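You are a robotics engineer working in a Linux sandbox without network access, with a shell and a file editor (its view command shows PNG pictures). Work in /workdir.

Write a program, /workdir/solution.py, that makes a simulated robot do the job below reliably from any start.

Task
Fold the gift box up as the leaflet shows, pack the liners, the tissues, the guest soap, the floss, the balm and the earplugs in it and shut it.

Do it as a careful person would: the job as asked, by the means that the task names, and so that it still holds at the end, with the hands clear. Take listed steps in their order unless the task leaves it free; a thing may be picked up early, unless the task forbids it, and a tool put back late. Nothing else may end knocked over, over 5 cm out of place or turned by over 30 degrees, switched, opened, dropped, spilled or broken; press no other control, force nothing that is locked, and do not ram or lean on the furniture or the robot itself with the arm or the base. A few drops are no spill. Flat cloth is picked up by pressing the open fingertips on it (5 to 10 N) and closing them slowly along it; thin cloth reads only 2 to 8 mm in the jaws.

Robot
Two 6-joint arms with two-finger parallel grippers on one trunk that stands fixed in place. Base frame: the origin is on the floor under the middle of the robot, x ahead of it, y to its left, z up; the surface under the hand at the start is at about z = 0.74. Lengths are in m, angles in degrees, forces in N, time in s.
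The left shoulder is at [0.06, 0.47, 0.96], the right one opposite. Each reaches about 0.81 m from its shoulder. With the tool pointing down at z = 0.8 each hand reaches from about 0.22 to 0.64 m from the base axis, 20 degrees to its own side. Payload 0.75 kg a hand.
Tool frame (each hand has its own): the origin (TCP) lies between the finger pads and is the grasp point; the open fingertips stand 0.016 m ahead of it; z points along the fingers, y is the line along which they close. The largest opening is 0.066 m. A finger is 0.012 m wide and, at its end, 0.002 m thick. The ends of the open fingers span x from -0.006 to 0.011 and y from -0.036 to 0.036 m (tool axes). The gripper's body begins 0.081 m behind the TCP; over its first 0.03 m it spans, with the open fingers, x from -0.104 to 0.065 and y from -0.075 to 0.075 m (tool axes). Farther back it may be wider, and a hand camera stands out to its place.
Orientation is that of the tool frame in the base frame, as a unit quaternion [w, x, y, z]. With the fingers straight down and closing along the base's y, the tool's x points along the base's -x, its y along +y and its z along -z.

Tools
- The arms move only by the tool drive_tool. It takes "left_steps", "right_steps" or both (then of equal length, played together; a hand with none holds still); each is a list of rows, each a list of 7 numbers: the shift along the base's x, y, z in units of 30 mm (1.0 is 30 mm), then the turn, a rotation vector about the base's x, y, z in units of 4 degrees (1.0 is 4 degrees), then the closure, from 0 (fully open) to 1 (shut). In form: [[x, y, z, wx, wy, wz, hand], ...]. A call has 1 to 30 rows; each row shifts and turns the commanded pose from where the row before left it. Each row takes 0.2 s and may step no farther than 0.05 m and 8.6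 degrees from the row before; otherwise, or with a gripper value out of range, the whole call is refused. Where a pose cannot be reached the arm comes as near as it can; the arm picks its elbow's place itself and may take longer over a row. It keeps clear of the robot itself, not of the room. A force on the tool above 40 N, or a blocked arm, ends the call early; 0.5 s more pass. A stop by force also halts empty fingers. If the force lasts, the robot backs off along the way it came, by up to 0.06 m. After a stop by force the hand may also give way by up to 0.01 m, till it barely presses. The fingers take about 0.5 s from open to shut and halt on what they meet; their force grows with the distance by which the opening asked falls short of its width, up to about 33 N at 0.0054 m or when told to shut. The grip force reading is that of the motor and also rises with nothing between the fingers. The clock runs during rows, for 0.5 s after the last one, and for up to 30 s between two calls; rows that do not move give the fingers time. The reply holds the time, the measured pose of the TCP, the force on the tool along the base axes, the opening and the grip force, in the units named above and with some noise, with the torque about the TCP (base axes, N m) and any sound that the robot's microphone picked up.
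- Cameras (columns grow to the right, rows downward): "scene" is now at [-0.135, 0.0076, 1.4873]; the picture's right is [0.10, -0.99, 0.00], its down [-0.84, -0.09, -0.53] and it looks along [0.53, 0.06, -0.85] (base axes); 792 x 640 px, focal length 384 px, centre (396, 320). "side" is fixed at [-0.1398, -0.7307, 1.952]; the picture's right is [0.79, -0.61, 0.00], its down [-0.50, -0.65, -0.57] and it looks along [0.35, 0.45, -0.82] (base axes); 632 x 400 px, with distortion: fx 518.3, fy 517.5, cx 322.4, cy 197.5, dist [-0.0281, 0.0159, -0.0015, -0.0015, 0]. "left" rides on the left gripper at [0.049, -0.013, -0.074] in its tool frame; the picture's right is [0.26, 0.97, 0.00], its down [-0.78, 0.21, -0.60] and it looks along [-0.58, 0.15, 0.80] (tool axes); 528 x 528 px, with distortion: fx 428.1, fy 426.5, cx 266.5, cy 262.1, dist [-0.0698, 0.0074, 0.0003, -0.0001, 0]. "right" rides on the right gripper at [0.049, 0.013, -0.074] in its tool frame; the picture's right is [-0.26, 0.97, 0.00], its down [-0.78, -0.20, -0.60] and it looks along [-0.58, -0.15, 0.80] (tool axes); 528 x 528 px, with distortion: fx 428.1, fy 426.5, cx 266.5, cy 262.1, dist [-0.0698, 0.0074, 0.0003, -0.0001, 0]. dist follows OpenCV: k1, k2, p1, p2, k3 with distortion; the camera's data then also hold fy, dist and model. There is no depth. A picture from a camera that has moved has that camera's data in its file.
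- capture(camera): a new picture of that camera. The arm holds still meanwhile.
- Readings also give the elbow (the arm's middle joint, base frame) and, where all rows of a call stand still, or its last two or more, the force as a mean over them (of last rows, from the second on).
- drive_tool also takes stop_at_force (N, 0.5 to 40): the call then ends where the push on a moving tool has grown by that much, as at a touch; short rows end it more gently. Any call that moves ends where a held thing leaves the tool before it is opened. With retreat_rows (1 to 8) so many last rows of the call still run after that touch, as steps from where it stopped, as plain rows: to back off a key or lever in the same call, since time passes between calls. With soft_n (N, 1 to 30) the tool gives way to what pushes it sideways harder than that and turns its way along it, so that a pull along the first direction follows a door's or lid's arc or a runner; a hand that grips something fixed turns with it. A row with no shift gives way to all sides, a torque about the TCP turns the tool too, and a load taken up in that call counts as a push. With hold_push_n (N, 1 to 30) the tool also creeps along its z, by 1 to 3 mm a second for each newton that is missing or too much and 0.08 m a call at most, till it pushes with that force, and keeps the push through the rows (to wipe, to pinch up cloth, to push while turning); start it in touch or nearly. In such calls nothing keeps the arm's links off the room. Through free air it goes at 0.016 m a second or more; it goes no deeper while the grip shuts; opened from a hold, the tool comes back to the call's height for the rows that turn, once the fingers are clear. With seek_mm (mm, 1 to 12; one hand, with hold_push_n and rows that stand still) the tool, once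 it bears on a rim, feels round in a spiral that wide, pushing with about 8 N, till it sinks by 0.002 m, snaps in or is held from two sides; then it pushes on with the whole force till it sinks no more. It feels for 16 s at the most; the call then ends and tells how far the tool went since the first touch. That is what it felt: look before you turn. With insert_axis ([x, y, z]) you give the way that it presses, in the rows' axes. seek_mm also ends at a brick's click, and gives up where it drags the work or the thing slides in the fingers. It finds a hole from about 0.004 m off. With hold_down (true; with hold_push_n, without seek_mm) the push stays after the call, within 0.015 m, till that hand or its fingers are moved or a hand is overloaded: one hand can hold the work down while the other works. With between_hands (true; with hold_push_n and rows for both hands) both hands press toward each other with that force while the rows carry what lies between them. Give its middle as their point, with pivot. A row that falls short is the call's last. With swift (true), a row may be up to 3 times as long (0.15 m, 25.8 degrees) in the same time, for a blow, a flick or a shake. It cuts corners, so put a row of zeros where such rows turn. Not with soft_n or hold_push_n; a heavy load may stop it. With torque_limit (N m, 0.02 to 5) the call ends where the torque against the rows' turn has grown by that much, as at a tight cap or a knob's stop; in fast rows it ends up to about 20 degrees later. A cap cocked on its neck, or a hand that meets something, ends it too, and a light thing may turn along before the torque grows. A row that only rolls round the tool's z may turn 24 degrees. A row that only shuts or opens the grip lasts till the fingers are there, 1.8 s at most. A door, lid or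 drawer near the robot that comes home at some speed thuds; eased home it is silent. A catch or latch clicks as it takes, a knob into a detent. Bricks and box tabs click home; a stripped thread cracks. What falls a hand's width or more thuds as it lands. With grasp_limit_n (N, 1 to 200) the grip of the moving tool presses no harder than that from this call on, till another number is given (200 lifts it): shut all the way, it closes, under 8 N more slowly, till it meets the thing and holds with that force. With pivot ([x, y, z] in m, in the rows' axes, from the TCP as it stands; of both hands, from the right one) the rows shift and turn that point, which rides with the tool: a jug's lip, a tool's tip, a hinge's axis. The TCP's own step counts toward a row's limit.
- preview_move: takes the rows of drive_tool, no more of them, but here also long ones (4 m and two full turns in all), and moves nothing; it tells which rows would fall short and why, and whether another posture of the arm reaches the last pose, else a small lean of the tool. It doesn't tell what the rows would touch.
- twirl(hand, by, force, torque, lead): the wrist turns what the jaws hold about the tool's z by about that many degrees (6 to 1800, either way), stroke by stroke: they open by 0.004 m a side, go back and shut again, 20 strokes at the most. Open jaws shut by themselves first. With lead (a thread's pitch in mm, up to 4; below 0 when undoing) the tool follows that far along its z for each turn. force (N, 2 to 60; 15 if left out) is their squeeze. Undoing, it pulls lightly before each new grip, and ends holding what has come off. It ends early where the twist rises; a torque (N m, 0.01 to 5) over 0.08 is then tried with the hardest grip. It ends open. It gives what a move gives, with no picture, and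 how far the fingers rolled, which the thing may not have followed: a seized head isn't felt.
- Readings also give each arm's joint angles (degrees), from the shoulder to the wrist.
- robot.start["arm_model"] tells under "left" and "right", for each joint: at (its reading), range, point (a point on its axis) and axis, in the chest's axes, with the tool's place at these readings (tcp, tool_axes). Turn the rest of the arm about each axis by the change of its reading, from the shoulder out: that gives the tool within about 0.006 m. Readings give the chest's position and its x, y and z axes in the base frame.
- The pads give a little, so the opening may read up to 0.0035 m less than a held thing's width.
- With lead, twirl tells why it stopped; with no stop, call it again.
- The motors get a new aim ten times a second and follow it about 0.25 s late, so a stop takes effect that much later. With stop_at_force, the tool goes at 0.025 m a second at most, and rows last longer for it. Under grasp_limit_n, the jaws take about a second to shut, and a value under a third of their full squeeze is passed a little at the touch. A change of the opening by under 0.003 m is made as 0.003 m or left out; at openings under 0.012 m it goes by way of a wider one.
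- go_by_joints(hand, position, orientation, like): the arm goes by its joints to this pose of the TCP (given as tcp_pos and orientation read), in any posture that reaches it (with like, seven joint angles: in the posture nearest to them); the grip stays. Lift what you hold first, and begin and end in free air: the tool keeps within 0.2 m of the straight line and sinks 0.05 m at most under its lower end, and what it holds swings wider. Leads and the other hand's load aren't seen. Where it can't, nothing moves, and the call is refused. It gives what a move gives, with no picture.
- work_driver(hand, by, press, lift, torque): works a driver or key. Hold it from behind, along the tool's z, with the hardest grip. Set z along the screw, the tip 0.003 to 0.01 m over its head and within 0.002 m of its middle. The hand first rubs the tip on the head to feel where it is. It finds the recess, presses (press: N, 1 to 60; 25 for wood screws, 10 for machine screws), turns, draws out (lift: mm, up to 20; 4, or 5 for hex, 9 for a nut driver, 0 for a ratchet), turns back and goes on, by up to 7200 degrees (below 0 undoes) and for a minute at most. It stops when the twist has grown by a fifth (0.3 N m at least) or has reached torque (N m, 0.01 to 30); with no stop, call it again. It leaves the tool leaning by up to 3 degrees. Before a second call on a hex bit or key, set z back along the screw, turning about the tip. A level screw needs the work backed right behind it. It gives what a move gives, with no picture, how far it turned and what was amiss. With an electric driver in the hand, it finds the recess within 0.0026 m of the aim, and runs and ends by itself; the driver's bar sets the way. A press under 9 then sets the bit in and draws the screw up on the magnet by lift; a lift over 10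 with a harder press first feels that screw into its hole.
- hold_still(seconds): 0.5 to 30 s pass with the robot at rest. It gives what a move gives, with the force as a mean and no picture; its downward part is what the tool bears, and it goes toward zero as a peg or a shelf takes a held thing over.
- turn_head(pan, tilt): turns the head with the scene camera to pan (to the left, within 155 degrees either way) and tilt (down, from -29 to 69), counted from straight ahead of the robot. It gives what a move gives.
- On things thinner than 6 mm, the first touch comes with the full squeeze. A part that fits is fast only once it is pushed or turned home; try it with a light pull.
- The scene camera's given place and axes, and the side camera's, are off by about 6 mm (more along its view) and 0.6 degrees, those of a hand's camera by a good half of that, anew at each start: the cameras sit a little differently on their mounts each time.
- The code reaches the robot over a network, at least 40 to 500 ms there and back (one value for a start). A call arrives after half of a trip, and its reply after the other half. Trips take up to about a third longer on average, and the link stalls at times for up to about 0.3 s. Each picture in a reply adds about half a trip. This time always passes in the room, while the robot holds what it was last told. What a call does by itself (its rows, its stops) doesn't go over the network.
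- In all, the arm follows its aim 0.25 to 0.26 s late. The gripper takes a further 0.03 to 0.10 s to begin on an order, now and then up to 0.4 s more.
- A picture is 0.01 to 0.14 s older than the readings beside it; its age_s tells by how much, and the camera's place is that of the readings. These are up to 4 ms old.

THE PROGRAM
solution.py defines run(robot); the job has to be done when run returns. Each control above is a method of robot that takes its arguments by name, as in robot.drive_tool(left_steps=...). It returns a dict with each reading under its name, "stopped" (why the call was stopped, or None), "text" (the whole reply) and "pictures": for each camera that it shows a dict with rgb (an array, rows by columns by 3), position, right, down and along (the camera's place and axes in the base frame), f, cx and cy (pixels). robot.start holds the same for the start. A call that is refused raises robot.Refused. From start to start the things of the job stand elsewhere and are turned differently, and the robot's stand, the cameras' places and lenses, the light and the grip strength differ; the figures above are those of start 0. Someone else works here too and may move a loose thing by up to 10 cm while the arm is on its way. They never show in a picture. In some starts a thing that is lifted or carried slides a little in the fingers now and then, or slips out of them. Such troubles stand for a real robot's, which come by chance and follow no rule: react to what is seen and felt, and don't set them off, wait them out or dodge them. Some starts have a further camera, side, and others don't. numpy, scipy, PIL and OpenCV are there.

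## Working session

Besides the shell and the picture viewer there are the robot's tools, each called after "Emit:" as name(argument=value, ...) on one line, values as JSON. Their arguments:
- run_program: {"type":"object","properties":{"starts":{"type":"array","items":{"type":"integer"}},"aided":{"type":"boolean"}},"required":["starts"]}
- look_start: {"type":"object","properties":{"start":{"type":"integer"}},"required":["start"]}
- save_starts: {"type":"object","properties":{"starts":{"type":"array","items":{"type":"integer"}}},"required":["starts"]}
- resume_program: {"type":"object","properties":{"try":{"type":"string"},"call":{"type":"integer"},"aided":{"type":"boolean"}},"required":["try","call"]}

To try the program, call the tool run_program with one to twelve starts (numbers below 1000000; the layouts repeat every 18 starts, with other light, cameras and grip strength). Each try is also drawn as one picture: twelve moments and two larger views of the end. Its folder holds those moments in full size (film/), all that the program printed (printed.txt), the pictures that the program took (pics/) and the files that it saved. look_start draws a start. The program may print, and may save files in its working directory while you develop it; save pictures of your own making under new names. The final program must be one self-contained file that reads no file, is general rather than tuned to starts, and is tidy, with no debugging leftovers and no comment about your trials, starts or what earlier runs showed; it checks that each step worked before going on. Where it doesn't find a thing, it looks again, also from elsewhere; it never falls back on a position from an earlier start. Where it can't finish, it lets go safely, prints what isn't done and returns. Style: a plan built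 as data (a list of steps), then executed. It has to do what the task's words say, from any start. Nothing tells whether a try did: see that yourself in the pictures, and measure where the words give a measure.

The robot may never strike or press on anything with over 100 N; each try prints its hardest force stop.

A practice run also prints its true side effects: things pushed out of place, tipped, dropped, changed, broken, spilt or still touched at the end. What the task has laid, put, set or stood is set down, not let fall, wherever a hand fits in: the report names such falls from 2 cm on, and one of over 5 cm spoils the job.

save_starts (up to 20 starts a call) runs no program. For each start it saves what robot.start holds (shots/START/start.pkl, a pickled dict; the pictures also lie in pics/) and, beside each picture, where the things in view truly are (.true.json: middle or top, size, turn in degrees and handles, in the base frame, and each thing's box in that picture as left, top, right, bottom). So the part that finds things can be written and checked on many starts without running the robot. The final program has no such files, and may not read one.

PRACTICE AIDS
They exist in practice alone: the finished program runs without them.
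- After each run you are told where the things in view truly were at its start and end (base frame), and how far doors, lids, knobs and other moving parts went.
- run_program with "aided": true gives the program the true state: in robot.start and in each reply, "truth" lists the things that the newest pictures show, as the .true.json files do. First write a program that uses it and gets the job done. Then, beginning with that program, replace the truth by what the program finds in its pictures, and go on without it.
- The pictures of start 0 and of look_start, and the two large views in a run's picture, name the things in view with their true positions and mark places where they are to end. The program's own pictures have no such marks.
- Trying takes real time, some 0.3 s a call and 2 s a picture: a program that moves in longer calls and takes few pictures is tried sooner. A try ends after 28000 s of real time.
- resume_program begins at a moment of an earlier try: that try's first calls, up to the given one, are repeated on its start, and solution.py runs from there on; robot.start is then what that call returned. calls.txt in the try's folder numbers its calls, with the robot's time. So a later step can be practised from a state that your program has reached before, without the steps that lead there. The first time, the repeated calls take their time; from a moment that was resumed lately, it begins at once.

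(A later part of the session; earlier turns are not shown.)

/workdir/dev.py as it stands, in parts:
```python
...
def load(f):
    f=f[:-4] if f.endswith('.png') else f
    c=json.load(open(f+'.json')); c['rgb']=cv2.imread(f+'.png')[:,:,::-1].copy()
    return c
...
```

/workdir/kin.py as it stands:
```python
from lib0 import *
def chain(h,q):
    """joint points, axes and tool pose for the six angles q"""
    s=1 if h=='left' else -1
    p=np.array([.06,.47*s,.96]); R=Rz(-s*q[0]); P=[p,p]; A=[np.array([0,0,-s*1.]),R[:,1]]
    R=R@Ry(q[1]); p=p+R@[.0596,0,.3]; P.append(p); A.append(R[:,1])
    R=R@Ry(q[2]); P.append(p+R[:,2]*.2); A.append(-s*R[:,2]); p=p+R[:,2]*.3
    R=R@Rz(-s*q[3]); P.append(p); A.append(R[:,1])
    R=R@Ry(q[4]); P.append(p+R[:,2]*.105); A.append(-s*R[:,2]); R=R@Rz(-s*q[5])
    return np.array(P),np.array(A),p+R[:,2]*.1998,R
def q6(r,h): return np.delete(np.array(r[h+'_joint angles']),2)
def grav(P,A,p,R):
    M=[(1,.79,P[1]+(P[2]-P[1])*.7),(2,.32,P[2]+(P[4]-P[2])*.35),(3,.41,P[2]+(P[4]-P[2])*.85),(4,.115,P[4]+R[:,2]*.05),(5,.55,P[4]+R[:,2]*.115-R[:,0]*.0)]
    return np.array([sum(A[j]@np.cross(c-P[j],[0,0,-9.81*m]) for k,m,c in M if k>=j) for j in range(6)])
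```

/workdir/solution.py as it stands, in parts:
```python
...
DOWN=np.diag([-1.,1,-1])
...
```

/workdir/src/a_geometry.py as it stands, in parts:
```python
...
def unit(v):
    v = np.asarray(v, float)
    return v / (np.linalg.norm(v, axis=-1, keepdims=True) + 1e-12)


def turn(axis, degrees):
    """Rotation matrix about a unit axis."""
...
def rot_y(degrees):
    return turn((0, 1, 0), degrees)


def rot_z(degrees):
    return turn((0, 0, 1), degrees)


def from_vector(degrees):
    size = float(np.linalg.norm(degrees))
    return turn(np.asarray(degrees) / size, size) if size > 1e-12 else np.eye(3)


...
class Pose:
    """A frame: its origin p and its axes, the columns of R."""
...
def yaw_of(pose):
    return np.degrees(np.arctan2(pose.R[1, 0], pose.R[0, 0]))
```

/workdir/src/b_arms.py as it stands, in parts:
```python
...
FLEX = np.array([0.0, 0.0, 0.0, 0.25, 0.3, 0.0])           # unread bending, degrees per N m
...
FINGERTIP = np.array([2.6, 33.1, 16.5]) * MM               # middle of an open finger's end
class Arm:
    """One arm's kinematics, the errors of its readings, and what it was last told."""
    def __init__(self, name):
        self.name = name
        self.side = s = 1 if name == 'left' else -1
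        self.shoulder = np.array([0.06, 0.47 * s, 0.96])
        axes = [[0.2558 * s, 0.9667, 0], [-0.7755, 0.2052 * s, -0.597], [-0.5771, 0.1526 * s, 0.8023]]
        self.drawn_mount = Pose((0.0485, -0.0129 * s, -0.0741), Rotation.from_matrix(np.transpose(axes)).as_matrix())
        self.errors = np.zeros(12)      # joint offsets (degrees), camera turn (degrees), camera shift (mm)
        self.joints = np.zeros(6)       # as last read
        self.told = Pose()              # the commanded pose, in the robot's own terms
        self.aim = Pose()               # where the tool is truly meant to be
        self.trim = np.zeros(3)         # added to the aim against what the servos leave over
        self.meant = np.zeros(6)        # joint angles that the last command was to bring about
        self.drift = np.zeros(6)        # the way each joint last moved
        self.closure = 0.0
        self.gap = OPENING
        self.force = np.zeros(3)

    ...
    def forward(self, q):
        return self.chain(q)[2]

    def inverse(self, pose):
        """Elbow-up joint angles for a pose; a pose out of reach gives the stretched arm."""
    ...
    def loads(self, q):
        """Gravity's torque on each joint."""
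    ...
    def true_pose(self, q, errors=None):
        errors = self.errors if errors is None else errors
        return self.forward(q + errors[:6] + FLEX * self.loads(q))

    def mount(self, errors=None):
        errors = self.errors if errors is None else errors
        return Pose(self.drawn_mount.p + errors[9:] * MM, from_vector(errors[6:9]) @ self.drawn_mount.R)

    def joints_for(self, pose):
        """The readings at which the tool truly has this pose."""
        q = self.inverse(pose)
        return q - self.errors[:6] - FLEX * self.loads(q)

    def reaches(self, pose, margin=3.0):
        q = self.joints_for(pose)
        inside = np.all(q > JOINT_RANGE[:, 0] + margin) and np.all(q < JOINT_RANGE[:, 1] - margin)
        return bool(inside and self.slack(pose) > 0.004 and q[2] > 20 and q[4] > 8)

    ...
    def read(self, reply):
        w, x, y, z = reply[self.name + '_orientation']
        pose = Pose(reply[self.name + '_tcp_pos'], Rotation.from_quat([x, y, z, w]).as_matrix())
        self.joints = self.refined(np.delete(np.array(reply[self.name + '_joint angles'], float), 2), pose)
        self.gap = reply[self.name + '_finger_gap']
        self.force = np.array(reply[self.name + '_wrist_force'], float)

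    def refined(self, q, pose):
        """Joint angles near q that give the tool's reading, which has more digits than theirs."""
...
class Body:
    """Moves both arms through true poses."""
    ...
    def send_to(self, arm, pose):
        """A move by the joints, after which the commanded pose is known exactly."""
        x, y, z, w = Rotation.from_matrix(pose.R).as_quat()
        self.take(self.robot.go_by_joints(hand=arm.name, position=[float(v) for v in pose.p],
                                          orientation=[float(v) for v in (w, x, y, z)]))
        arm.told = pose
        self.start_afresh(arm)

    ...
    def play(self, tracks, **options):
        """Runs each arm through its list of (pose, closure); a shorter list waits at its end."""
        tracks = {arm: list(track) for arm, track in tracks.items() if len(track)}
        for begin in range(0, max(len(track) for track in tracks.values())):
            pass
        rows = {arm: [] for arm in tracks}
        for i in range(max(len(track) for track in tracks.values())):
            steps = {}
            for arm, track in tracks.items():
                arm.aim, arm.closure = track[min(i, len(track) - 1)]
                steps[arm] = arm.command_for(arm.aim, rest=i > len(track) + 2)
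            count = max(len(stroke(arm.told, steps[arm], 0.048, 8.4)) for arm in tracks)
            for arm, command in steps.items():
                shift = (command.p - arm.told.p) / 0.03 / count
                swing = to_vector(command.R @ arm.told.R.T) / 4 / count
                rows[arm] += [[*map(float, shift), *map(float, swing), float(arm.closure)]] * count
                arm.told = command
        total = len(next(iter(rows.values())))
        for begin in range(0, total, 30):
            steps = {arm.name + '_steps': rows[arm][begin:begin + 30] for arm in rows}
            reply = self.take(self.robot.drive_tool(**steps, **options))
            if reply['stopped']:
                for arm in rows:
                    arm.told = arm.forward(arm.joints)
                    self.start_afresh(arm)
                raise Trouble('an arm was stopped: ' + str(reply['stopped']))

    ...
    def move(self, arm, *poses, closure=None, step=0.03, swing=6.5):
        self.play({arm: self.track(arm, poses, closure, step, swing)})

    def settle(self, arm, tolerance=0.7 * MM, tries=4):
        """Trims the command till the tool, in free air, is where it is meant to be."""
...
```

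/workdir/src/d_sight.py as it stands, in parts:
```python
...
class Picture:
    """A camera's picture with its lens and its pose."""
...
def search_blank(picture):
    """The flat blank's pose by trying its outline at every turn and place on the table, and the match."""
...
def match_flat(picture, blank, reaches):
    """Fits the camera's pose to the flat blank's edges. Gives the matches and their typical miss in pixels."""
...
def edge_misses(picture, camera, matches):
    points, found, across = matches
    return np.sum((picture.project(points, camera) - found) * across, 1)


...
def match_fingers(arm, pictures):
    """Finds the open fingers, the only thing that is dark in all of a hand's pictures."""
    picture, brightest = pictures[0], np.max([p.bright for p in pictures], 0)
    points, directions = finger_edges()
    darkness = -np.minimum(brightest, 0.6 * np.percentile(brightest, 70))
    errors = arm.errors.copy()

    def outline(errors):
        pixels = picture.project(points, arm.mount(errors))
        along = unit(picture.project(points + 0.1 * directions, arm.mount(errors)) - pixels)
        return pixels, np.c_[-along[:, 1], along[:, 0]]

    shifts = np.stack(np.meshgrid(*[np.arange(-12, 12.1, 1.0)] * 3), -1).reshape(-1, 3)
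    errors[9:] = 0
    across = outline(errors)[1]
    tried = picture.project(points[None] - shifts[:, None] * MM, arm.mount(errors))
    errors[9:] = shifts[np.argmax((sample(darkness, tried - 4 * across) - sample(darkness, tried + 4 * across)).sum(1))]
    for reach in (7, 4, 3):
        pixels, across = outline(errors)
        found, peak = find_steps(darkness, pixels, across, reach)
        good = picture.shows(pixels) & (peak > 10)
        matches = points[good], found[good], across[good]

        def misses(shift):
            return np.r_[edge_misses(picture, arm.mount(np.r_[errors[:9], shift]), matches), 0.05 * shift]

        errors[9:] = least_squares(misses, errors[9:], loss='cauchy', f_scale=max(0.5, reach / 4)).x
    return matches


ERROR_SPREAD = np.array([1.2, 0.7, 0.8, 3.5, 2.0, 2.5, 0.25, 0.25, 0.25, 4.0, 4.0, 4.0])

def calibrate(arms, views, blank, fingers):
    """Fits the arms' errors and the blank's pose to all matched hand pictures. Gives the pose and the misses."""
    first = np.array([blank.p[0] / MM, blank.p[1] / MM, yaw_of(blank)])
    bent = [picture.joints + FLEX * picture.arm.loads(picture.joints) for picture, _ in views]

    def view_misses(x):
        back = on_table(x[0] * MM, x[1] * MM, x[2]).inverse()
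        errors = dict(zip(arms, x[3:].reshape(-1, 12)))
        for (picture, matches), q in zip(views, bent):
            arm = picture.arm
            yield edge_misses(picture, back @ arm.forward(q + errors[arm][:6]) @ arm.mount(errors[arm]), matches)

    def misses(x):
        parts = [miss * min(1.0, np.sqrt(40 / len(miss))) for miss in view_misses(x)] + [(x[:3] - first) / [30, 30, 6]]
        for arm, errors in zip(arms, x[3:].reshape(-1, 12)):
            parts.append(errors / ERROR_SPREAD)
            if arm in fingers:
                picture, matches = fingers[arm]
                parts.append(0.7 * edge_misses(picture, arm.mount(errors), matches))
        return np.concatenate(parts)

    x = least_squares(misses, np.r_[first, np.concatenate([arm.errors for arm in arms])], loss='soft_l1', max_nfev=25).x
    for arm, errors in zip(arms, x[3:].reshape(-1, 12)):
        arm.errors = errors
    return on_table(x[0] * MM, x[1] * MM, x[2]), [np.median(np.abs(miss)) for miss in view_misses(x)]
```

```bash
cd /workdir; python3 - <<'E'
s=open('src/b_arms.py').read()
s=s.replace("self.errors = np.zeros(12)      # joint offsets (degrees), camera turn (degrees), camera shift (mm)","self.errors = np.zeros(17)      # joint offsets; camera turn and shift; base shift and tilt (degrees, mm)")
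s=s.replace("""        return self.forward(q + errors[:6] + FLEX * self.loads(q))
""","""        return self.base(errors) @ self.forward(q + errors[:6] + FLEX * self.loads(q))

    def base(self, errors):
        return Pose(self.shoulder + errors[12:15] * MM, from_vector([*errors[15:], 0])) @ Pose(-self.shoulder)
""")
s=s.replace("errors[9:] * MM, from_vector(errors[6:9])","errors[9:12] * MM, from_vector(errors[6:9])")
s=s.replace("""        q = self.inverse(pose)
        return q - self""","""        q = self.inverse(self.base(self.errors).inverse() @ pose)
        return q - self""")
s=s.replace("""        for begin in range(0, max(len(track) for track in tracks.values())):
            pass
""","")
open('src/b_arms.py','w').write(s)
s=open('src/d_sight.py').read()
s=s.replace("errors[9:]","errors[9:12]").replace("reshape(-1, 12)","reshape(len(arms), -1)").replace("4.0, 4.0, 4.0])","4.0, 4.0, 4.0, 3.0, 3.0, 2.0, 0.3, 0.3])")
s=s.replace("""        for (picture, matches), q in zip(views, bent):
            arm = picture.arm
            yield edge_misses(picture, back @ arm.forward(q + errors[arm][:6]) @ arm.mount(errors[arm]), matches)
""","""        ends = {arm: (back @ arm.base(errors[arm]), arm.mount(errors[arm])) for arm in arms}
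        for (picture, matches), q in zip(views, bent):
            base, mount = ends[picture.arm]
            yield edge_misses(picture, base @ picture.arm.forward(q + errors[picture.arm][:6]) @ mount, matches)
""").replace("loss='soft_l1', max_nfev=25)","loss='soft_l1', max_nfev=20)")
open('src/d_sight.py','w').write(s)
E
cat > src/x_dev.py <<'E'

# ---- development harness
import pickle, os, time, sys
np.set_printoptions(precision=1, suppress=True, linewidth=200)
_log = None
def log(*a):
    global _log
    _log = _log or open('log.txt', 'w')
    print(*a, file=_log, flush=True)

class Counting:
    def __init__(self, robot, n=0):
        self.robot, self.n, self.start, self.Refused, self.truth = robot, n, robot.start, robot.Refused, None
    def __getattr__(self, name):
        def call(**k):
            r = getattr(self.robot, name)(**k); self.n += 1
            if 'truth' in r: self.truth = r['truth']
            return r
        return call

def save(body, name, **more):
    S = dict(n=body.robot.n, arms={k: dict(a.__dict__) for k, a in body.arms.items()}, **more)
    def plain(o):
        if isinstance(o, Pose): return ('Pose', o.p, o.R)
        if isinstance(o, Box): return ('Box', plain(o.pose), o.folds)
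        if isinstance(o, dict): return {k: plain(v) for k, v in o.items()}
        return o
    pickle.dump(plain(S), open(name + '.pkl', 'wb')); log('saved', name, 'at call', body.robot.n)

def unplain(o):
    if isinstance(o, tuple) and len(o) and isinstance(o[0], str) and o[0] == 'Pose': return Pose(o[1], o[2])
    if isinstance(o, tuple) and len(o) and isinstance(o[0], str) and o[0] == 'Box': return Box(unplain(o[1]), o[2])
    if isinstance(o, dict): return {k: unplain(v) for k, v in o.items()}
    return o

def restore(robot, path):
    S = unplain(pickle.load(open('/workdir/runs/' + path + '.pkl', 'rb')))
    body = Body.__new__(Body); body.robot = Counting(robot, S['n'])
    body.arms = {k: Arm(k) for k in S['arms']}; body.left, body.right = body.arms['left'], body.arms['right']
    for k, a in body.arms.items(): a.__dict__.update(S['arms'][k])
    return body, S

SHORT = {'front wall': 'front', 'wall top': 'rim', 'inner wall': 'inner', 'back wall': 'back', 'lid': 'lid', 'lid flap': 'flap'}
for _w, _s in (('left', '+'), ('right', '-')):
    SHORT.update({_w + ' side': 'side' + _s, _w + ' front ear': 'front ear' + _s, _w + ' back ear': 'back ear' + _s, _w + ' lid wing': 'wing' + _s})

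def true_state(body):
    T = {t['name']: t for t in body.robot.truth or []}
    folds = {SHORT[n[9:]]: t['now'] for n, t in T.items() if 'now' in t}
    return T.get('gift box'), folds

def peek(body, tag='', cams=('scene',)):
    folds = {}; b = None
    for c in cams:
        body.robot.capture(camera=c); bb, f = true_state(body); folds.update(f); b = bb or b
    log(tag, 'call', body.robot.n, 'box', b and (b['centre'], b['yaw'], b['tilt']), {k: v for k, v in folds.items() if abs(v) > 0.5})
    return folds

def look(body, arm):
    p = Picture(body.robot.capture(camera=arm.name)['pictures'][arm.name]); p.arm = arm
    p.joints = arm.refined(arm.joints, p.given @ arm.drawn_mount.inverse()); p.pose = arm.true_pose(p.joints) @ arm.mount()
    return p

def dev_calibrate(body, count=7):
    blank, _ = search_blank(Picture(body.robot.start['pictures']['scene']))
    parks = {a: Pose((0.33, 0.42 * a.side, 1.02), DOWN) for a in body.arms.values()}
    for a in parks: body.send_to(a, parks[a])
    rng = np.random.default_rng(1); views = []; fing = {}; arms = list(body.arms.values())
    for arm in (body.right, body.left):
        k = 0
        while k < count:
            R = from_vector(np.r_[rng.uniform(-40, 40, 2), 0]) @ rot_z(rng.uniform(-90, 90) - arm.side * 30) @ DOWN
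            cam = Pose((0, 0, 0), R) @ arm.mount()
            if cam.R[2, 2] > -0.65: continue
            tgt = blank([rng.uniform(-.07, .07), rng.uniform(0.05, 0.13), 0])
            pose = Pose(tgt - cam.R[:, 2] * (rng.uniform(0.2, 0.33) if k > 1 else .34) - cam.p, R); q = arm.joints_for(pose); p = pose.p
            if not arm.reaches(pose) or q[2] < 35 or not 25 < q[4] < 112 or abs(q[3]) > 70 or abs(q[5]) > 130 or p[2] < .83 or not .28 < p[0] < .47 or not .27 < (p - .2 * R[:, 2])[0] < .5: continue
            body.move(arm, pose); body.move(arm, pose); pic = look(body, arm)
            m, miss = match_flat(pic, blank, (60, 45, 30, 20, 12, 6, 3, 2) if k < 2 else (25, 12, 6, 3, 2))
            log(arm.name, 'servo', (arm.pose.p - pose.p) / MM, 'miss', miss)
            if miss < .4: views.append((pic, m)); k += 1; blank, ms = calibrate(arms, views, blank, fing)
        pics = [v[0] for v in views if v[0].arm is arm]; fing[arm] = (pics[0], match_fingers(arm, pics))
        body.move(arm, parks[arm])
    blank, ms = calibrate(arms, views, blank, fing); log(np.array(ms) * 10, blank.p / MM, yaw_of(blank)); log(body.left.errors, body.right.errors)
    return blank

def tool_at(point, R, finger=0, gap=0.0):
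    """tool pose with the end of a finger (+1/-1, or 0 for shut) at a point"""
    return Pose(np.asarray(point) - R @ [FINGERTIP[0], finger * gap / 2, FINGERTIP[2]], R)

def tip(arm, finger=0):
    return arm.pose([FINGERTIP[0], finger * arm.gap / 2, FINGERTIP[2]])

def axes(z, y):
    z = unit(z); y = unit(np.asarray(y) - z * (z @ y)); return np.array([np.cross(y, z), y, z]).T
E
cat > mk.sh <<'E'
#!/bin/bash
cd /workdir; cat src/[a-w]_*.py src/x_dev.py $1 > solution.py; python3 -c "import solution"
E
chmod +x mk.sh; cat > exp.py <<'E'
def run(robot):
    body=Body(Counting(robot)); blank=dev_calibrate(body); save(body,'cal',blank=blank)
    R=body.right; L=body.left; back=blank.inverse()
    for arm,pts in((R,[(0.17,0),(0,-0.04),(-.05,0.1)]),(L,[(0,0.16),(0.05,0.05)])):
      for x,y in pts:
        O=DOWN if arm is R else axes([0.2,-0.4,-1],[0,1,0])
        P=lambda z:tool_at(blank([x,y,z]),O)
        body.move(arm,P(.08),closure=1); body.move(arm,P(0.012),step=.015)
        e=[(arm.pose.p-arm.aim.p)/MM]
        for i in range(3): body.settle(arm,tries=1,tolerance=0); e.append((arm.pose.p-arm.aim.p)/MM)
        log(arm.name,'settle',*e)
        o=[]
        for z in (8,4,2,1,0,-1,-2,-4):
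            body.move(arm,P(z*MM)); o.append((z,round(back(tip(arm))[2]/MM,1),arm.force[2]))
        log('  touch',*['%d:%.1f(%.0f)'%v for v in o])
        body.move(arm,P(0.01)); log('  up',(arm.pose.p-arm.aim.p)/MM)
        body.move(arm,P(.08))
      body.move(arm,Pose((0.33,0.42*arm.side,1.02),DOWN))
E
./mk.sh exp.py
```

```text
(no output)
```

Emit:
run_program(starts=[16], aided=true)

```text
start 16: the program ran to its end; ended at 149 s after 123 calls; force stops 0; side effects: none; picture: runs/006_start16/film.png
truly, at the start (base frame, m): gift box middle [0.339, -0.138, 0.741], turned -178.0 degrees; liners middle [0.446, 0.136, 0.757], turned -178.0 degrees; gift box inside top [0.339, -0.139, 0.743], turned -178.0 degrees; tissues middle [0.365, 0.212, 0.757], turned -174.0 degrees; guest soap middle [0.444, 0.214, 0.754], turned 178.0 degrees; floss middle [0.29, 0.132, 0.752], turned 87.0 degrees; balm middle [0.368, 0.134, 0.753], turned 102.0 degrees; earplugs middle [0.288, 0.21, 0.756], turned -176.0 degrees; gift box front wall middle [0.336, -0.036, 0.741], turned to -0.0 degrees (shut 90.0, open 0.0); gift box wall top middle [0.336, -0.008, 0.741], turned to -0.0 degrees (shut 90.0, open 0.0); gift box inner wall middle [0.335, 0.02, 0.741], turned to -0.0 degrees (shut 90.0, open 0.0); gift box left front ear middle [0.463, -0.032, 0.741], turned to -0.0 degrees (shut 90.0, open 0.0); goods tray middle [0.367, 0.173, 0.746], turned 92.0 degrees; gift box right front ear middle [0.21, -0.039, 0.741], turned to -0.0 degrees (shut 90.0, open 0.0); gift box left side middle [0.466, -0.134, 0.741], turned to 0.0 degrees (shut 90.0, open 0.0); gift box right side middle [0.213, -0.141, 0.741], turned to 0.0 degrees (shut 90.0,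 open 0.0)
truly, at the end (base frame, m): gift box middle [0.342, -0.14, 0.742], turned -179.0 degrees; liners middle [0.446, 0.136, 0.757], turned -178.0 degrees; gift box inside top [0.342, -0.142, 0.743], turned -179.0 degrees; tissues middle [0.365, 0.212, 0.757], turned -174.0 degrees; guest soap middle [0.444, 0.214, 0.754], turned 178.0 degrees; floss middle [0.29, 0.132, 0.752], turned 87.0 degrees; balm middle [0.368, 0.134, 0.753], turned 102.0 degrees; earplugs middle [0.288, 0.21, 0.756], turned -176.0 degrees; gift box lid flap middle [0.35, -0.43, 0.741], turned to 0.0 degrees (shut 90.0, open 0.0); gift box lid middle [0.348, -0.338, 0.741], turned to 0.0 degrees (shut 90.0, open 0.0); gift box right lid wing middle [0.232, -0.344, 0.742], turned to 0.0 degrees (shut 90.0, open 0.0); gift box left lid wing middle [0.464, -0.338, 0.742], turned to 0.0 degrees (shut 90.0, open 0.0); gift box back wall middle [0.345, -0.242, 0.742], turned to -0.0 degrees (shut 90.0, open 0.0); gift box right back ear middle [0.219, -0.245, 0.742], turned to 0.0 degrees (shut 90.0, open 0.0); gift box left back ear middle [0.471, -0.238, 0.742], turned to 0.0 degrees (shut 90.0, open 0.0); goods tray middle [0.367, 0.173, 0.746], turned 92.0 degrees
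truly, parts that move: gift box front wall turns from 90 (shut) to 0 (open) degrees: -0 at the start, -0 to -0 on the way, 0 at the end; gift box wall top turns from 90 (shut) to 0 (open) degrees: -0 at the start, -0.1 to -0 on the way, -0.1 at the end; gift box inner wall turns from 90 (shut) to 0 (open) degrees: -0 at the start, -0 to 0.1 on the way, 0 at the end; gift box left front ear turns from 90 (shut) to 0 (open) degrees: -0 at the start, -0 to -0 on the way, 0 at the end; gift box right front ear turns from 90 (shut) to 0 (open) degrees: -0 at the start, -0 to -0 on the way, 0 at the end; gift box left side turns from 90 (shut) to 0 (open) degrees: 0 at the start, 0 to 0 on the way, 0 at the end; gift box right side turns from 90 (shut) to 0 (open) degrees: 0 at the start, 0 to 0 on the way, 0 at the end; gift box back wall turns from 90 (shut) to 0 (open) degrees: -0 at the start, -0 to -0 on the way, -0 at the end
```

```bash
cd /workdir; cat $(ls -d runs/* | tail -1)/log.txt
```

```text
right servo [-0.4  0.6 -1.8] miss 0.1231834338751762
right servo [-1.2  0.1 -0.8] miss 0.11309286952393505
right servo [ 0.  -0.  -0.2] miss 0.11913266271844788
right servo [-0.3 -0.8 -0.9] miss 0.10196162353049576
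right servo [0.3 0.  0.3] miss 0.12994789794057615
right servo [-0.9 -0.9 -1.1] miss 0.10442383348257452
right servo [-0.4 -1.1 -1.7] miss 0.14445579583333834
left servo [-0.8 -0.9  0.9] miss 0.1553110353454231
left servo [-0.  -1.4  1.3] miss 0.12460050308205188
left servo [ 1.1 -0.2  0.2] miss 0.1190265917277448
left servo [-0.3  0.1 -0.3] miss 0.14832875829218795
left servo [-0.3 -0.1 -0.7] miss 0.14224876701211697
left servo [-0.4  0.8 -1.1] miss 0.09513168046724058
left servo [-0.4  0.1  0.1] miss 0.15312164382813423
[2.6 1.6 1.6 1.7 1.5 1.2 3.1 2.1 1.9 3.6 3.3 2.5 3.2 2.8] [ 334.7 -135.6  740. ] 1.4062732919793466
[ 1.9  0.   0.3 -5.8  0.1  0.2  0.3 -0.4 -0.2 -6.7 -2.   1.2 -0.2 -4.   1.3  0.6 -0.2] [ 0.6  0.1 -0.8 -1.5  2.1  4.7 -0.2  0.2 -0.2 -5.6 -2.6  5.5  0.2  4.  -0.5 -0.1  0.4]
saved cal at call 46
right settle [-1.6  0.3 -1.1] [-0.1 -2.3 -0.4] [-0.4  0.8  0.6] [ 1.  -0.3 -1.4]
  touch 8:7.6(3) 4:2.9(2) 2:0.8(4) 1:0.0(4) 0:-0.4(7) -1:-0.4(8) -2:-0.4(9) -4:-0.5(11)
  up [-0.4 -1.8 -2.1]
right settle [ 2.6 -0.6  1.4] [ 0.6  0.2 -1.1] [-0.7 -0.3  0.1] [0.4 1.2 0.2]
  touch 8:8.7(3) 4:5.1(5) 2:3.6(4) 1:2.6(7) 0:2.6(9) -1:2.6(10) -2:2.7(13) -4:2.6(16)
  up [2.7 2.8 2. ]
right settle [-0.7 -0.5 -0.7] [1.  0.3 0.4] [0.2 2.2 1. ] [-0.1  0.6 -0.1]
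  touch 8:8.3(3) 4:3.5(4) 2:2.6(8) 1:2.6(10) 0:2.5(12) -1:2.5(15) -2:2.5(14) -4:2.5(17)
  up [-0.7 -2.3 -1.3]
left settle [ 0.5 -1.1  0.3] [-1.7 -0.7 -0.3] [1.4 1.1 0.4] [ 1.7 -0.2  0.1]
  touch 8:6.9(5) 4:3.7(6) 2:3.8(6) 1:3.4(8) 0:3.4(8) -1:3.5(9) -2:3.4(11) -4:3.1(14)
  up [-0.6  0.4 -0.6]
left settle [-1.1 -0.5 -0.5] [ 1.1  0.  -0.9] [-0.3  1.6  0.6] [-0.8  0.8  0.3]
  touch 8:6.9(4) 4:5.1(3) 2:3.6(4) 1:3.5(5) 0:3.4(7) -1:3.5(8) -2:3.5(8) -4:3.3(8)
  up [ 0.3 -1.6 -0.5]
```

```bash
cd /workdir; cat > exp.py <<'E'
def closure_for(gap): return float(np.clip(1-gap/OPENING,0,1))
def run(robot):
    body,S=restore(robot,'006_start16/cal'); blank=S['blank']; back=blank.inverse(); R=body.right; L=body.left
    # observer
    Ro=axes([0.25,-0.75,-0.6],[1,0,0]); Ro=Ro if (Ro@[1,0,0])[2]>0 else Ro@rot_z(180)
    obs=Pose(blank([0.11,0.2,0.13]),rot_z(-90)@rot_y(-15)@DOWN); log(L.reaches(obs)); body.move(L,obs)
    out=blank.R[:,0]; along=blank.R[:,1]
    A=blank([0.098,0.0,0.003])
    def P(tilt,gap,dz=0,dx=0):
        Rm=turn(along,-tilt)@axes(-UP,out)
        return tool_at(A+UP*dz*MM+out*dx*MM,Rm,-1,gap*MM),closure_for(gap*MM)
    def st(tag): 
        log(tag,'in',back(tip(R,-1))/MM,'out',back(tip(R,1))/MM,'gap',round(R.gap/MM,1),'F',R.force,'grip',body.reply['right_grasp_force']); peek(body,'    ',('left',))
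    log(R.joints_for(P(0,62)[0]))
    body.move(R,P(-2.5,62,80)[0],closure=closure_for(.062)); body.move(R,P(-2.5,62,10)[0],step=.015); st('above')
    body.move(R,P(-2.5,62,-2)[0],step=.004); st('down'); save(body,'down',blank=blank)
    body.play({R:[P(-2.5,g,-2) for g in(58,55,52,52)]}); st('squeeze')
    body.play({R:[P(t,52,-2) for t in np.linspace(0,10,5)]}); st('tilt10')
    body.play({R:[P(t,52,-2) for t in np.linspace(12,20,5)]}); st('tilt20')
    body.play({R:[P(20,g,-2) for g in np.linspace(48,28,6)]}); st('close28')
    body.play({R:[P(20,g,-2) for g in np.linspace(24,4,6)]}); st('close4')
    body.play({R:[P(20,g,2) for g in np.linspace(10,40,6)]}); st('open')
    body.move(R,P(0,40,90)[0]); st('away'); body.robot.hold_still(seconds=5); st('later')
E
./mk.sh exp.py; cat > show.py <<'E'
import sys,glob,cv2,numpy as np,os
# show.py pattern cols scale [first last]  -> v/a.png from the newest run (or RUN=...)
d=os.environ.get('RUN') or sorted(glob.glob('/workdir/runs/*'),key=os.path.getmtime)[-1]
F=sorted(f for p in sys.argv[1].split(',') for f in glob.glob(f'{d}/pics/*{p}*.png') if '/000_' not in f); cols=int(sys.argv[2]); sc=float(sys.argv[3])
if len(sys.argv)>4: F=eval('F['+sys.argv[4]+']') if ':' in sys.argv[4] else [F[int(i)] for i in sys.argv[4].split(',')]
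ims=[]
for f in F:
    im=cv2.imread(f)
    if 'left' in f or 'right' in f: im=cv2.rotate(im,cv2.ROTATE_180)
    elif 'scene' in f:
        c=eval(os.environ.get('CROP','(330,130,680,480)')); im=im[c[1]:c[3],c[0]:c[2]]
    im=cv2.resize(im,(int(528*sc),int(528*sc)),interpolation=cv2.INTER_AREA if im.shape[0]>528*sc else cv2.INTER_CUBIC); cv2.putText(im,os.path.basename(f)[:-4],(3,14),0,.5,(0,255,255),1); ims.append(im)
while len(ims)%cols: ims.append(ims[0]*0)
cv2.imwrite('/workdir/v/a.png',np.vstack([np.hstack(ims[i:i+cols]) for i in range(0,len(ims),cols)]))
E
cat > lg <<'E'
#!/bin/bash
cat $(ls -dt /workdir/runs/* | head -1)/log.txt
E
chmod +x lg
```

```text
(no output)
```

Emit:
resume_program(try="006_start16", call=46, aided=true)

```text
start 16: the program ran to its end; ended at 93 s after 22 calls; force stops 0; side effects: none; picture: runs/007_start16/film.png
truly, at the start (base frame, m): gift box middle [0.339, -0.138, 0.741], turned -178.0 degrees; liners middle [0.446, 0.136, 0.757], turned -178.0 degrees; gift box inside top [0.339, -0.139, 0.743], turned -178.0 degrees; tissues middle [0.365, 0.212, 0.757], turned -174.0 degrees; guest soap middle [0.444, 0.214, 0.754], turned 178.0 degrees; floss middle [0.29, 0.132, 0.752], turned 87.0 degrees; balm middle [0.368, 0.134, 0.753], turned 102.0 degrees; earplugs middle [0.288, 0.21, 0.756], turned -176.0 degrees; gift box front wall middle [0.336, -0.036, 0.741], turned to -0.0 degrees (shut 90.0, open 0.0); gift box wall top middle [0.336, -0.008, 0.741], turned to -0.0 degrees (shut 90.0, open 0.0); gift box inner wall middle [0.335, 0.02, 0.741], turned to -0.0 degrees (shut 90.0, open 0.0); gift box left front ear middle [0.463, -0.032, 0.741], turned to -0.0 degrees (shut 90.0, open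 0.0); goods tray middle [0.367, 0.173, 0.746], turned 92.0 degrees; gift box right front ear middle [0.21, -0.039, 0.741], turned to -0.0 degrees (shut 90.0, open 0.0); gift box left side middle [0.466, -0.134, 0.741], turned to 0.0 degrees (shut 90.0, open 0.0); gift box right side middle [0.213, -0.141, 0.741], turned to 0.0 degrees (shut 90.0, open 0.0)
truly, at the end (base frame, m): gift box middle [0.328, -0.139, 0.741], turned -177.0 degrees; liners middle [0.446, 0.136, 0.757], turned -178.0 degrees; gift box inside top [0.328, -0.14, 0.743], turned -177.0 degrees; tissues middle [0.365, 0.212, 0.757], turned -174.0 degrees; guest soap middle [0.444, 0.214, 0.754], turned 178.0 degrees; floss middle [0.29, 0.132, 0.752], turned 87.0 degrees; balm middle [0.368, 0.134, 0.753], turned 102.0 degrees; earplugs middle [0.288, 0.21, 0.756], turned -176.0 degrees; gift box left side middle [0.455, -0.133, 0.742], turned to 0.3 degrees (shut 90.0, open 0.0); gift box left back ear middle [0.459, -0.234, 0.742], turned to 0.1 degrees (shut 90.0, open 0.0); gift box left front ear middle [0.45, -0.031, 0.742], turned to -0.0 degrees (shut 90.0, open 0.0); gift box inner wall middle [0.321, 0.019, 0.742], turned to -0.0 degrees (shut 90.0, open 0.0); goods tray middle [0.367, 0.173, 0.746], turned 92.0 degrees; gift box wall top middle [0.323, -0.009, 0.742], turned to -0.0 degrees (shut 90.0, open 0.0); gift box back wall middle [0.333, -0.24, 0.742], turned to 0.0 degrees (shut 90.0, open 0.0); gift box front wall middle [0.324, -0.037, 0.742], turned to 0.0 degrees (shut 90.0, open 0.0)
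truly, parts that move: gift box front wall turns from 90 (shut) to 0 (open) degrees: -0 at the start, -0 to -0 on the way, 0 at the end; gift box wall top turns from 90 (shut) to 0 (open) degrees: -0 at the start, -0 to -0 on the way, -0 at the end; gift box inner wall turns from 90 (shut) to 0 (open) degrees: -0 at the start, -0 to -0 on the way, -0 at the end; gift box left front ear turns from 90 (shut) to 0 (open) degrees: -0 at the start, -0 to -0 on the way, -0 at the end; gift box right front ear turns from 90 (shut) to 0 (open) degrees: -0 at the start, -0 to -0 on the way, -0 at the end; gift box left side turns from 90 (shut) to 0 (open) degrees: 0 at the start, 0 to 0.4 on the way, 0.3 at the end; gift box right side turns from 90 (shut) to 0 (open) degrees: 0 at the start, 0 to 0 on the way, 0 at the end; gift box back wall turns from 90 (shut) to 0 (open) degrees: -0 at the start, -0 to -0 on the way, 0 at the end
```

```bash
cd /workdir; ./lg; python3 show.py left 4 0.7 -8:
```

```text
True
[ 38.8  48.2  73.1   1.3  57.  123.4]
above in [96.4  1.5 12.8] out [158.4   1.7  10.2] gap 62.0 F [2. 2. 3.] grip 0.1
     call 50 box ([0.339, -0.138, 0.741], -178.0, 0) {}
down in [96.2  1.4  2.6] out [158.3   1.7  -0. ] gap 62.2 F [-3.5 -3.   8.4] grip 0.4
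     call 52 box ([0.339, -0.138, 0.741], -178.0, 0) {}
saved down at call 52
squeeze in [99.1  1.4  2.8] out [150.8   1.2   0.7] gap 51.8 F [13.9 10.5 -4. ] grip 0.0
     call 54 box ([0.338, -0.138, 0.741], -178.0, 0) {}
tilt10 in [98.6  1.   3.3] out [149.6   1.1  12.3] gap 51.8 F [12.   9.5 -3.5] grip 0.1
     call 56 box ([0.338, -0.138, 0.741], -178.0, 0) {}
tilt20 in [98.7  1.3  3.7] out [147.2   1.4  21.4] gap 51.7 F [10.1  8.9 -5.1] grip 0.0
     call 58 box ([0.338, -0.138, 0.741], -178.0, 0) {}
close28 in [100.6   0.6   3.8] out [126.4   0.5  13.3] gap 27.5 F [ 9.8  9.9 -4.4] grip 0.1
     call 60 box ([0.337, -0.138, 0.741], -178.0, 0) {}
close4 in [99.6  2.   4. ] out [103.1   2.    5.3] gap 3.8 F [ 4.   4.9 -5.9] grip 0.1
     call 62 box ([0.332, -0.138, 0.742], -178.0, 0) {}
open in [97.5 -0.   4.4] out [135.5  -0.1  18.2] gap 40.4 F [-8.4 -8.1  3.4] grip 0.0
     call 64 box ([0.328, -0.139, 0.741], -177.0, 0) {}
away in [96.9 -0.3 92. ] out [137.3  -0.3  92. ] gap 40.4 F [-11.7  -9.2   0.8] grip 0.0
     call 66 box ([0.328, -0.139, 0.741], -177.0, 0) {}
later in [96.9 -0.3 92. ] out [137.3  -0.3  92. ] gap 40.4 F [-11.7  -9.2   0.8] grip 0.0
     call 68 box ([0.328, -0.139, 0.741], -177.0, 0) {}
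```

View /workdir/v/a.png

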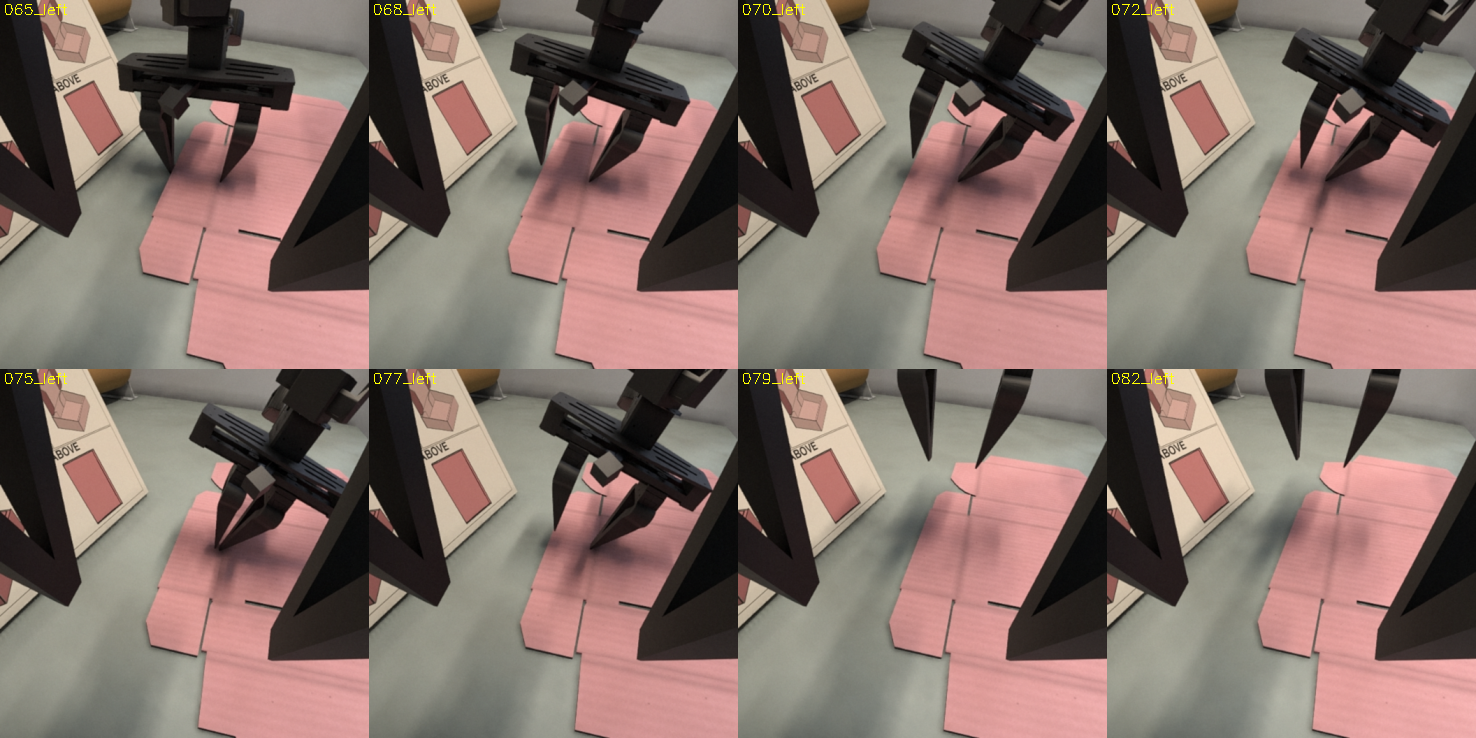

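```bash
cd /workdir; cat > exp.py <<'E'
def closure_for(gap): return float(np.clip(1-gap/OPENING,0,1))
def run(robot):
    body,S=restore(robot,'006_start16/cal'); blank=S['blank']; back=blank.inverse(); R=body.right; L=body.left
    obs=Pose(blank([0.11,0.17,0.09]),rot_z(-90)@rot_y(-20)@DOWN); body.move(L,obs)
    out=blank.R[:,0]; along=blank.R[:,1]
    A=blank([0.098,0.0,0.003])
    def P(tilt,gap,dz=0,dx=0):
        Rm=turn(along,-tilt)@axes(-UP,out)
        return tool_at(A+UP*dz*MM+out*dx*MM,Rm,-1,gap*MM),closure_for(gap*MM)
    def st(tag,pic=True): 
        log(tag,'in',back(tip(R,-1))/MM,'out',back(tip(R,1))/MM,'gap',round(R.gap/MM,1),'F',R.force,'grip',body.reply['right_grasp_force'])
        if pic: peek(body,'    ',('left',))
    body.move(R,P(-2.5,62,80)[0],closure=closure_for(.062)); body.move(R,P(-2.5,62,10)[0],step=.015)
    body.move(R,P(-2.5,62,-7)[0],step=.004); st('down',0)
    for g in (56,52,48): body.play({R:[P(-2.5,g,-7)]*2}); st('squeeze',g==48)
    body.play({R:[P(t,48,-7) for t in np.linspace(0,5,3)]}); st('tilt5')
    body.play({R:[P(t,48,-7) for t in np.linspace(7,10,3)]}); st('tilt10')
    body.play({R:[P(t,48,-7) for t in np.linspace(12,20,5)]}); st('tilt20')
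    body.play({R:[P(20,g,-7) for g in np.linspace(45,28,6)]}); st('close28')
    body.play({R:[P(20,g,-7) for g in np.linspace(24,4,6)]}); st('close4')
    body.play({R:[P(20,g,2) for g in np.linspace(10,40,6)]}); st('open')
    body.move(R,P(0,40,90)[0]); body.robot.hold_still(seconds=3); st('later')
E
./mk.sh exp.py
```

```text
(no output)
```

Emit:
resume_program(try="006_start16", call=46, aided=true)

```text
start 16: the program ran to its end; ended at 94 s after 23 calls; force stops 0; side effects: none; picture: runs/008_start16/film.png
truly, at the start (base frame, m): gift box middle [0.339, -0.138, 0.741], turned -178.0 degrees; liners middle [0.446, 0.136, 0.757], turned -178.0 degrees; gift box inside top [0.339, -0.139, 0.743], turned -178.0 degrees; tissues middle [0.365, 0.212, 0.757], turned -174.0 degrees; guest soap middle [0.444, 0.214, 0.754], turned 178.0 degrees; floss middle [0.29, 0.132, 0.752], turned 87.0 degrees; balm middle [0.368, 0.134, 0.753], turned 102.0 degrees; earplugs middle [0.288, 0.21, 0.756], turned -176.0 degrees; gift box front wall middle [0.336, -0.036, 0.741], turned to -0.0 degrees (shut 90.0, open 0.0); gift box wall top middle [0.336, -0.008, 0.741], turned to -0.0 degrees (shut 90.0, open 0.0); gift box inner wall middle [0.335, 0.02, 0.741], turned to -0.0 degrees (shut 90.0, open 0.0); gift box left front ear middle [0.463, -0.032, 0.741], turned to -0.0 degrees (shut 90.0, open 0.0); goods tray middle [0.367, 0.173, 0.746], turned 92.0 degrees; gift box right front ear middle [0.21, -0.039, 0.741], turned to -0.0 degrees (shut 90.0, open 0.0); gift box left side middle [0.466, -0.134, 0.741], turned to 0.0 degrees (shut 90.0, open 0.0); gift box right side middle [0.213, -0.141, 0.741], turned to 0.0 degrees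 (shut 90.0, open 0.0)
truly, at the end (base frame, m): gift box middle [0.329, -0.139, 0.742], turned -177.0 degrees; liners middle [0.446, 0.136, 0.757], turned -178.0 degrees; gift box inside top [0.329, -0.141, 0.743], turned -177.0 degrees; tissues middle [0.365, 0.212, 0.757], turned -174.0 degrees; guest soap middle [0.444, 0.214, 0.754], turned 178.0 degrees; floss middle [0.29, 0.132, 0.752], turned 87.0 degrees; balm middle [0.368, 0.134, 0.753], turned 102.0 degrees; earplugs middle [0.288, 0.21, 0.756], turned -176.0 degrees; gift box left front ear middle [0.45, -0.031, 0.742], turned to 0.0 degrees (shut 90.0, open 0.0); gift box left side middle [0.455, -0.133, 0.742], turned to 0.5 degrees (shut 90.0, open 0.0); gift box left back ear middle [0.46, -0.234, 0.742], turned to 0.2 degrees (shut 90.0, open 0.0); gift box inner wall middle [0.321, 0.019, 0.742], turned to -0.0 degrees (shut 90.0, open 0.0); gift box wall top middle [0.323, -0.009, 0.742], turned to -0.0 degrees (shut 90.0, open 0.0); gift box front wall middle [0.324, -0.037, 0.742], turned to 0.1 degrees (shut 90.0, open 0.0); goods tray middle [0.367, 0.173, 0.746], turned 92.0 degrees; gift box back wall middle [0.333, -0.241, 0.742], turned to -0.0 degrees (shut 90.0, open 0.0)
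truly, parts that move: gift box front wall turns from 90 (shut) to 0 (open) degrees: -0 at the start, -0 to 0.4 on the way, 0.1 at the end; gift box wall top turns from 90 (shut) to 0 (open) degrees: -0 at the start, -0 to -0 on the way, -0 at the end; gift box inner wall turns from 90 (shut) to 0 (open) degrees: -0 at the start, -0 to -0 on the way, -0 at the end; gift box left front ear turns from 90 (shut) to 0 (open) degrees: -0 at the start, -0 to -0 on the way, 0 at the end; gift box right front ear turns from 90 (shut) to 0 (open) degrees: -0 at the start, -0 to -0 on the way, -0 at the end; gift box left side turns from 90 (shut) to 0 (open) degrees: 0 at the start, 0 to 0.7 on the way, 0.5 at the end; gift box right side turns from 90 (shut) to 0 (open) degrees: 0 at the start, 0 to 0 on the way, 0 at the end; gift box lid flap turns from 90 (shut) to 0 (open) degrees: 0 at the start, 0 to 0 on the way, 0 at the end
```

```bash
cd /workdir; ./lg; python3 show.py left 4 0.7 -8:
```

```text
down in [96.6  1.1  2.3] out [158.3   1.3  -0.6] gap 61.7 F [-7.8 -6.2 15. ] grip 0.2
squeeze in [99.4  2.   2.6] out [155.4   2.    0.6] gap 56.0 F [10.3  7.4 -0.1] grip 0.8
squeeze in [101.    2.4   2.7] out [153.    2.3   0.9] gap 52.0 F [13.9  9.6 -2. ] grip 0.0
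squeeze in [101.8   2.3   2.6] out [149.8   2.1   1.2] gap 48.0 F [14.   9.2 -2.2] grip 0.2
     call 54 box ([0.337, -0.138, 0.741], -178.0, 0) {}
tilt5 in [101.6   2.3   2.9] out [149.1   2.2   7.6] gap 47.8 F [10.5  8.9 -0.8] grip 0.1
     call 56 box ([0.336, -0.138, 0.741], -178.0, 0) {'side+': 0.7}
tilt10 in [101.3   2.1   3.1] out [148.3   2.   12. ] gap 47.8 F [ 9.4  8.4 -1.2] grip 0.1
     call 58 box ([0.336, -0.138, 0.741], -178.0, 0) {'side+': 0.7}
tilt20 in [101.1   2.1   3.2] out [145.9   1.8  19.9] gap 47.8 F [ 8.1  7.  -0.9] grip 0.1
     call 60 box ([0.336, -0.138, 0.741], -178.0, 0) {'side+': 0.7}
close28 in [102.8   2.6   3. ] out [128.6   2.7  12.8] gap 27.6 F [ 9.3  8.  -1.1] grip 0.0
     call 62 box ([0.338, -0.138, 0.741], -178.0, 0) {'side+': 0.6}
close4 in [102.7   3.5   3. ] out [106.5   3.5   4.5] gap 4.0 F [ 9.3  8.4 -3. ] grip 0.1
     call 64 box ([0.337, -0.138, 0.741], -178.0, 0) {'side+': 0.6}
open in [97.3  0.4  4.5] out [135.    0.4  18. ] gap 40.0 F [-9.4 -8.4  3.2] grip 0.1
     call 66 box ([0.329, -0.139, 0.742], -177.0, 0) {}
later in [97.2  0.2 92.2] out [137.2   0.2  92.2] gap 40.0 F [-10.9  -8.2  -0.1] grip 0.0
     call 69 box ([0.329, -0.139, 0.742], -177.0, 0) {}
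```

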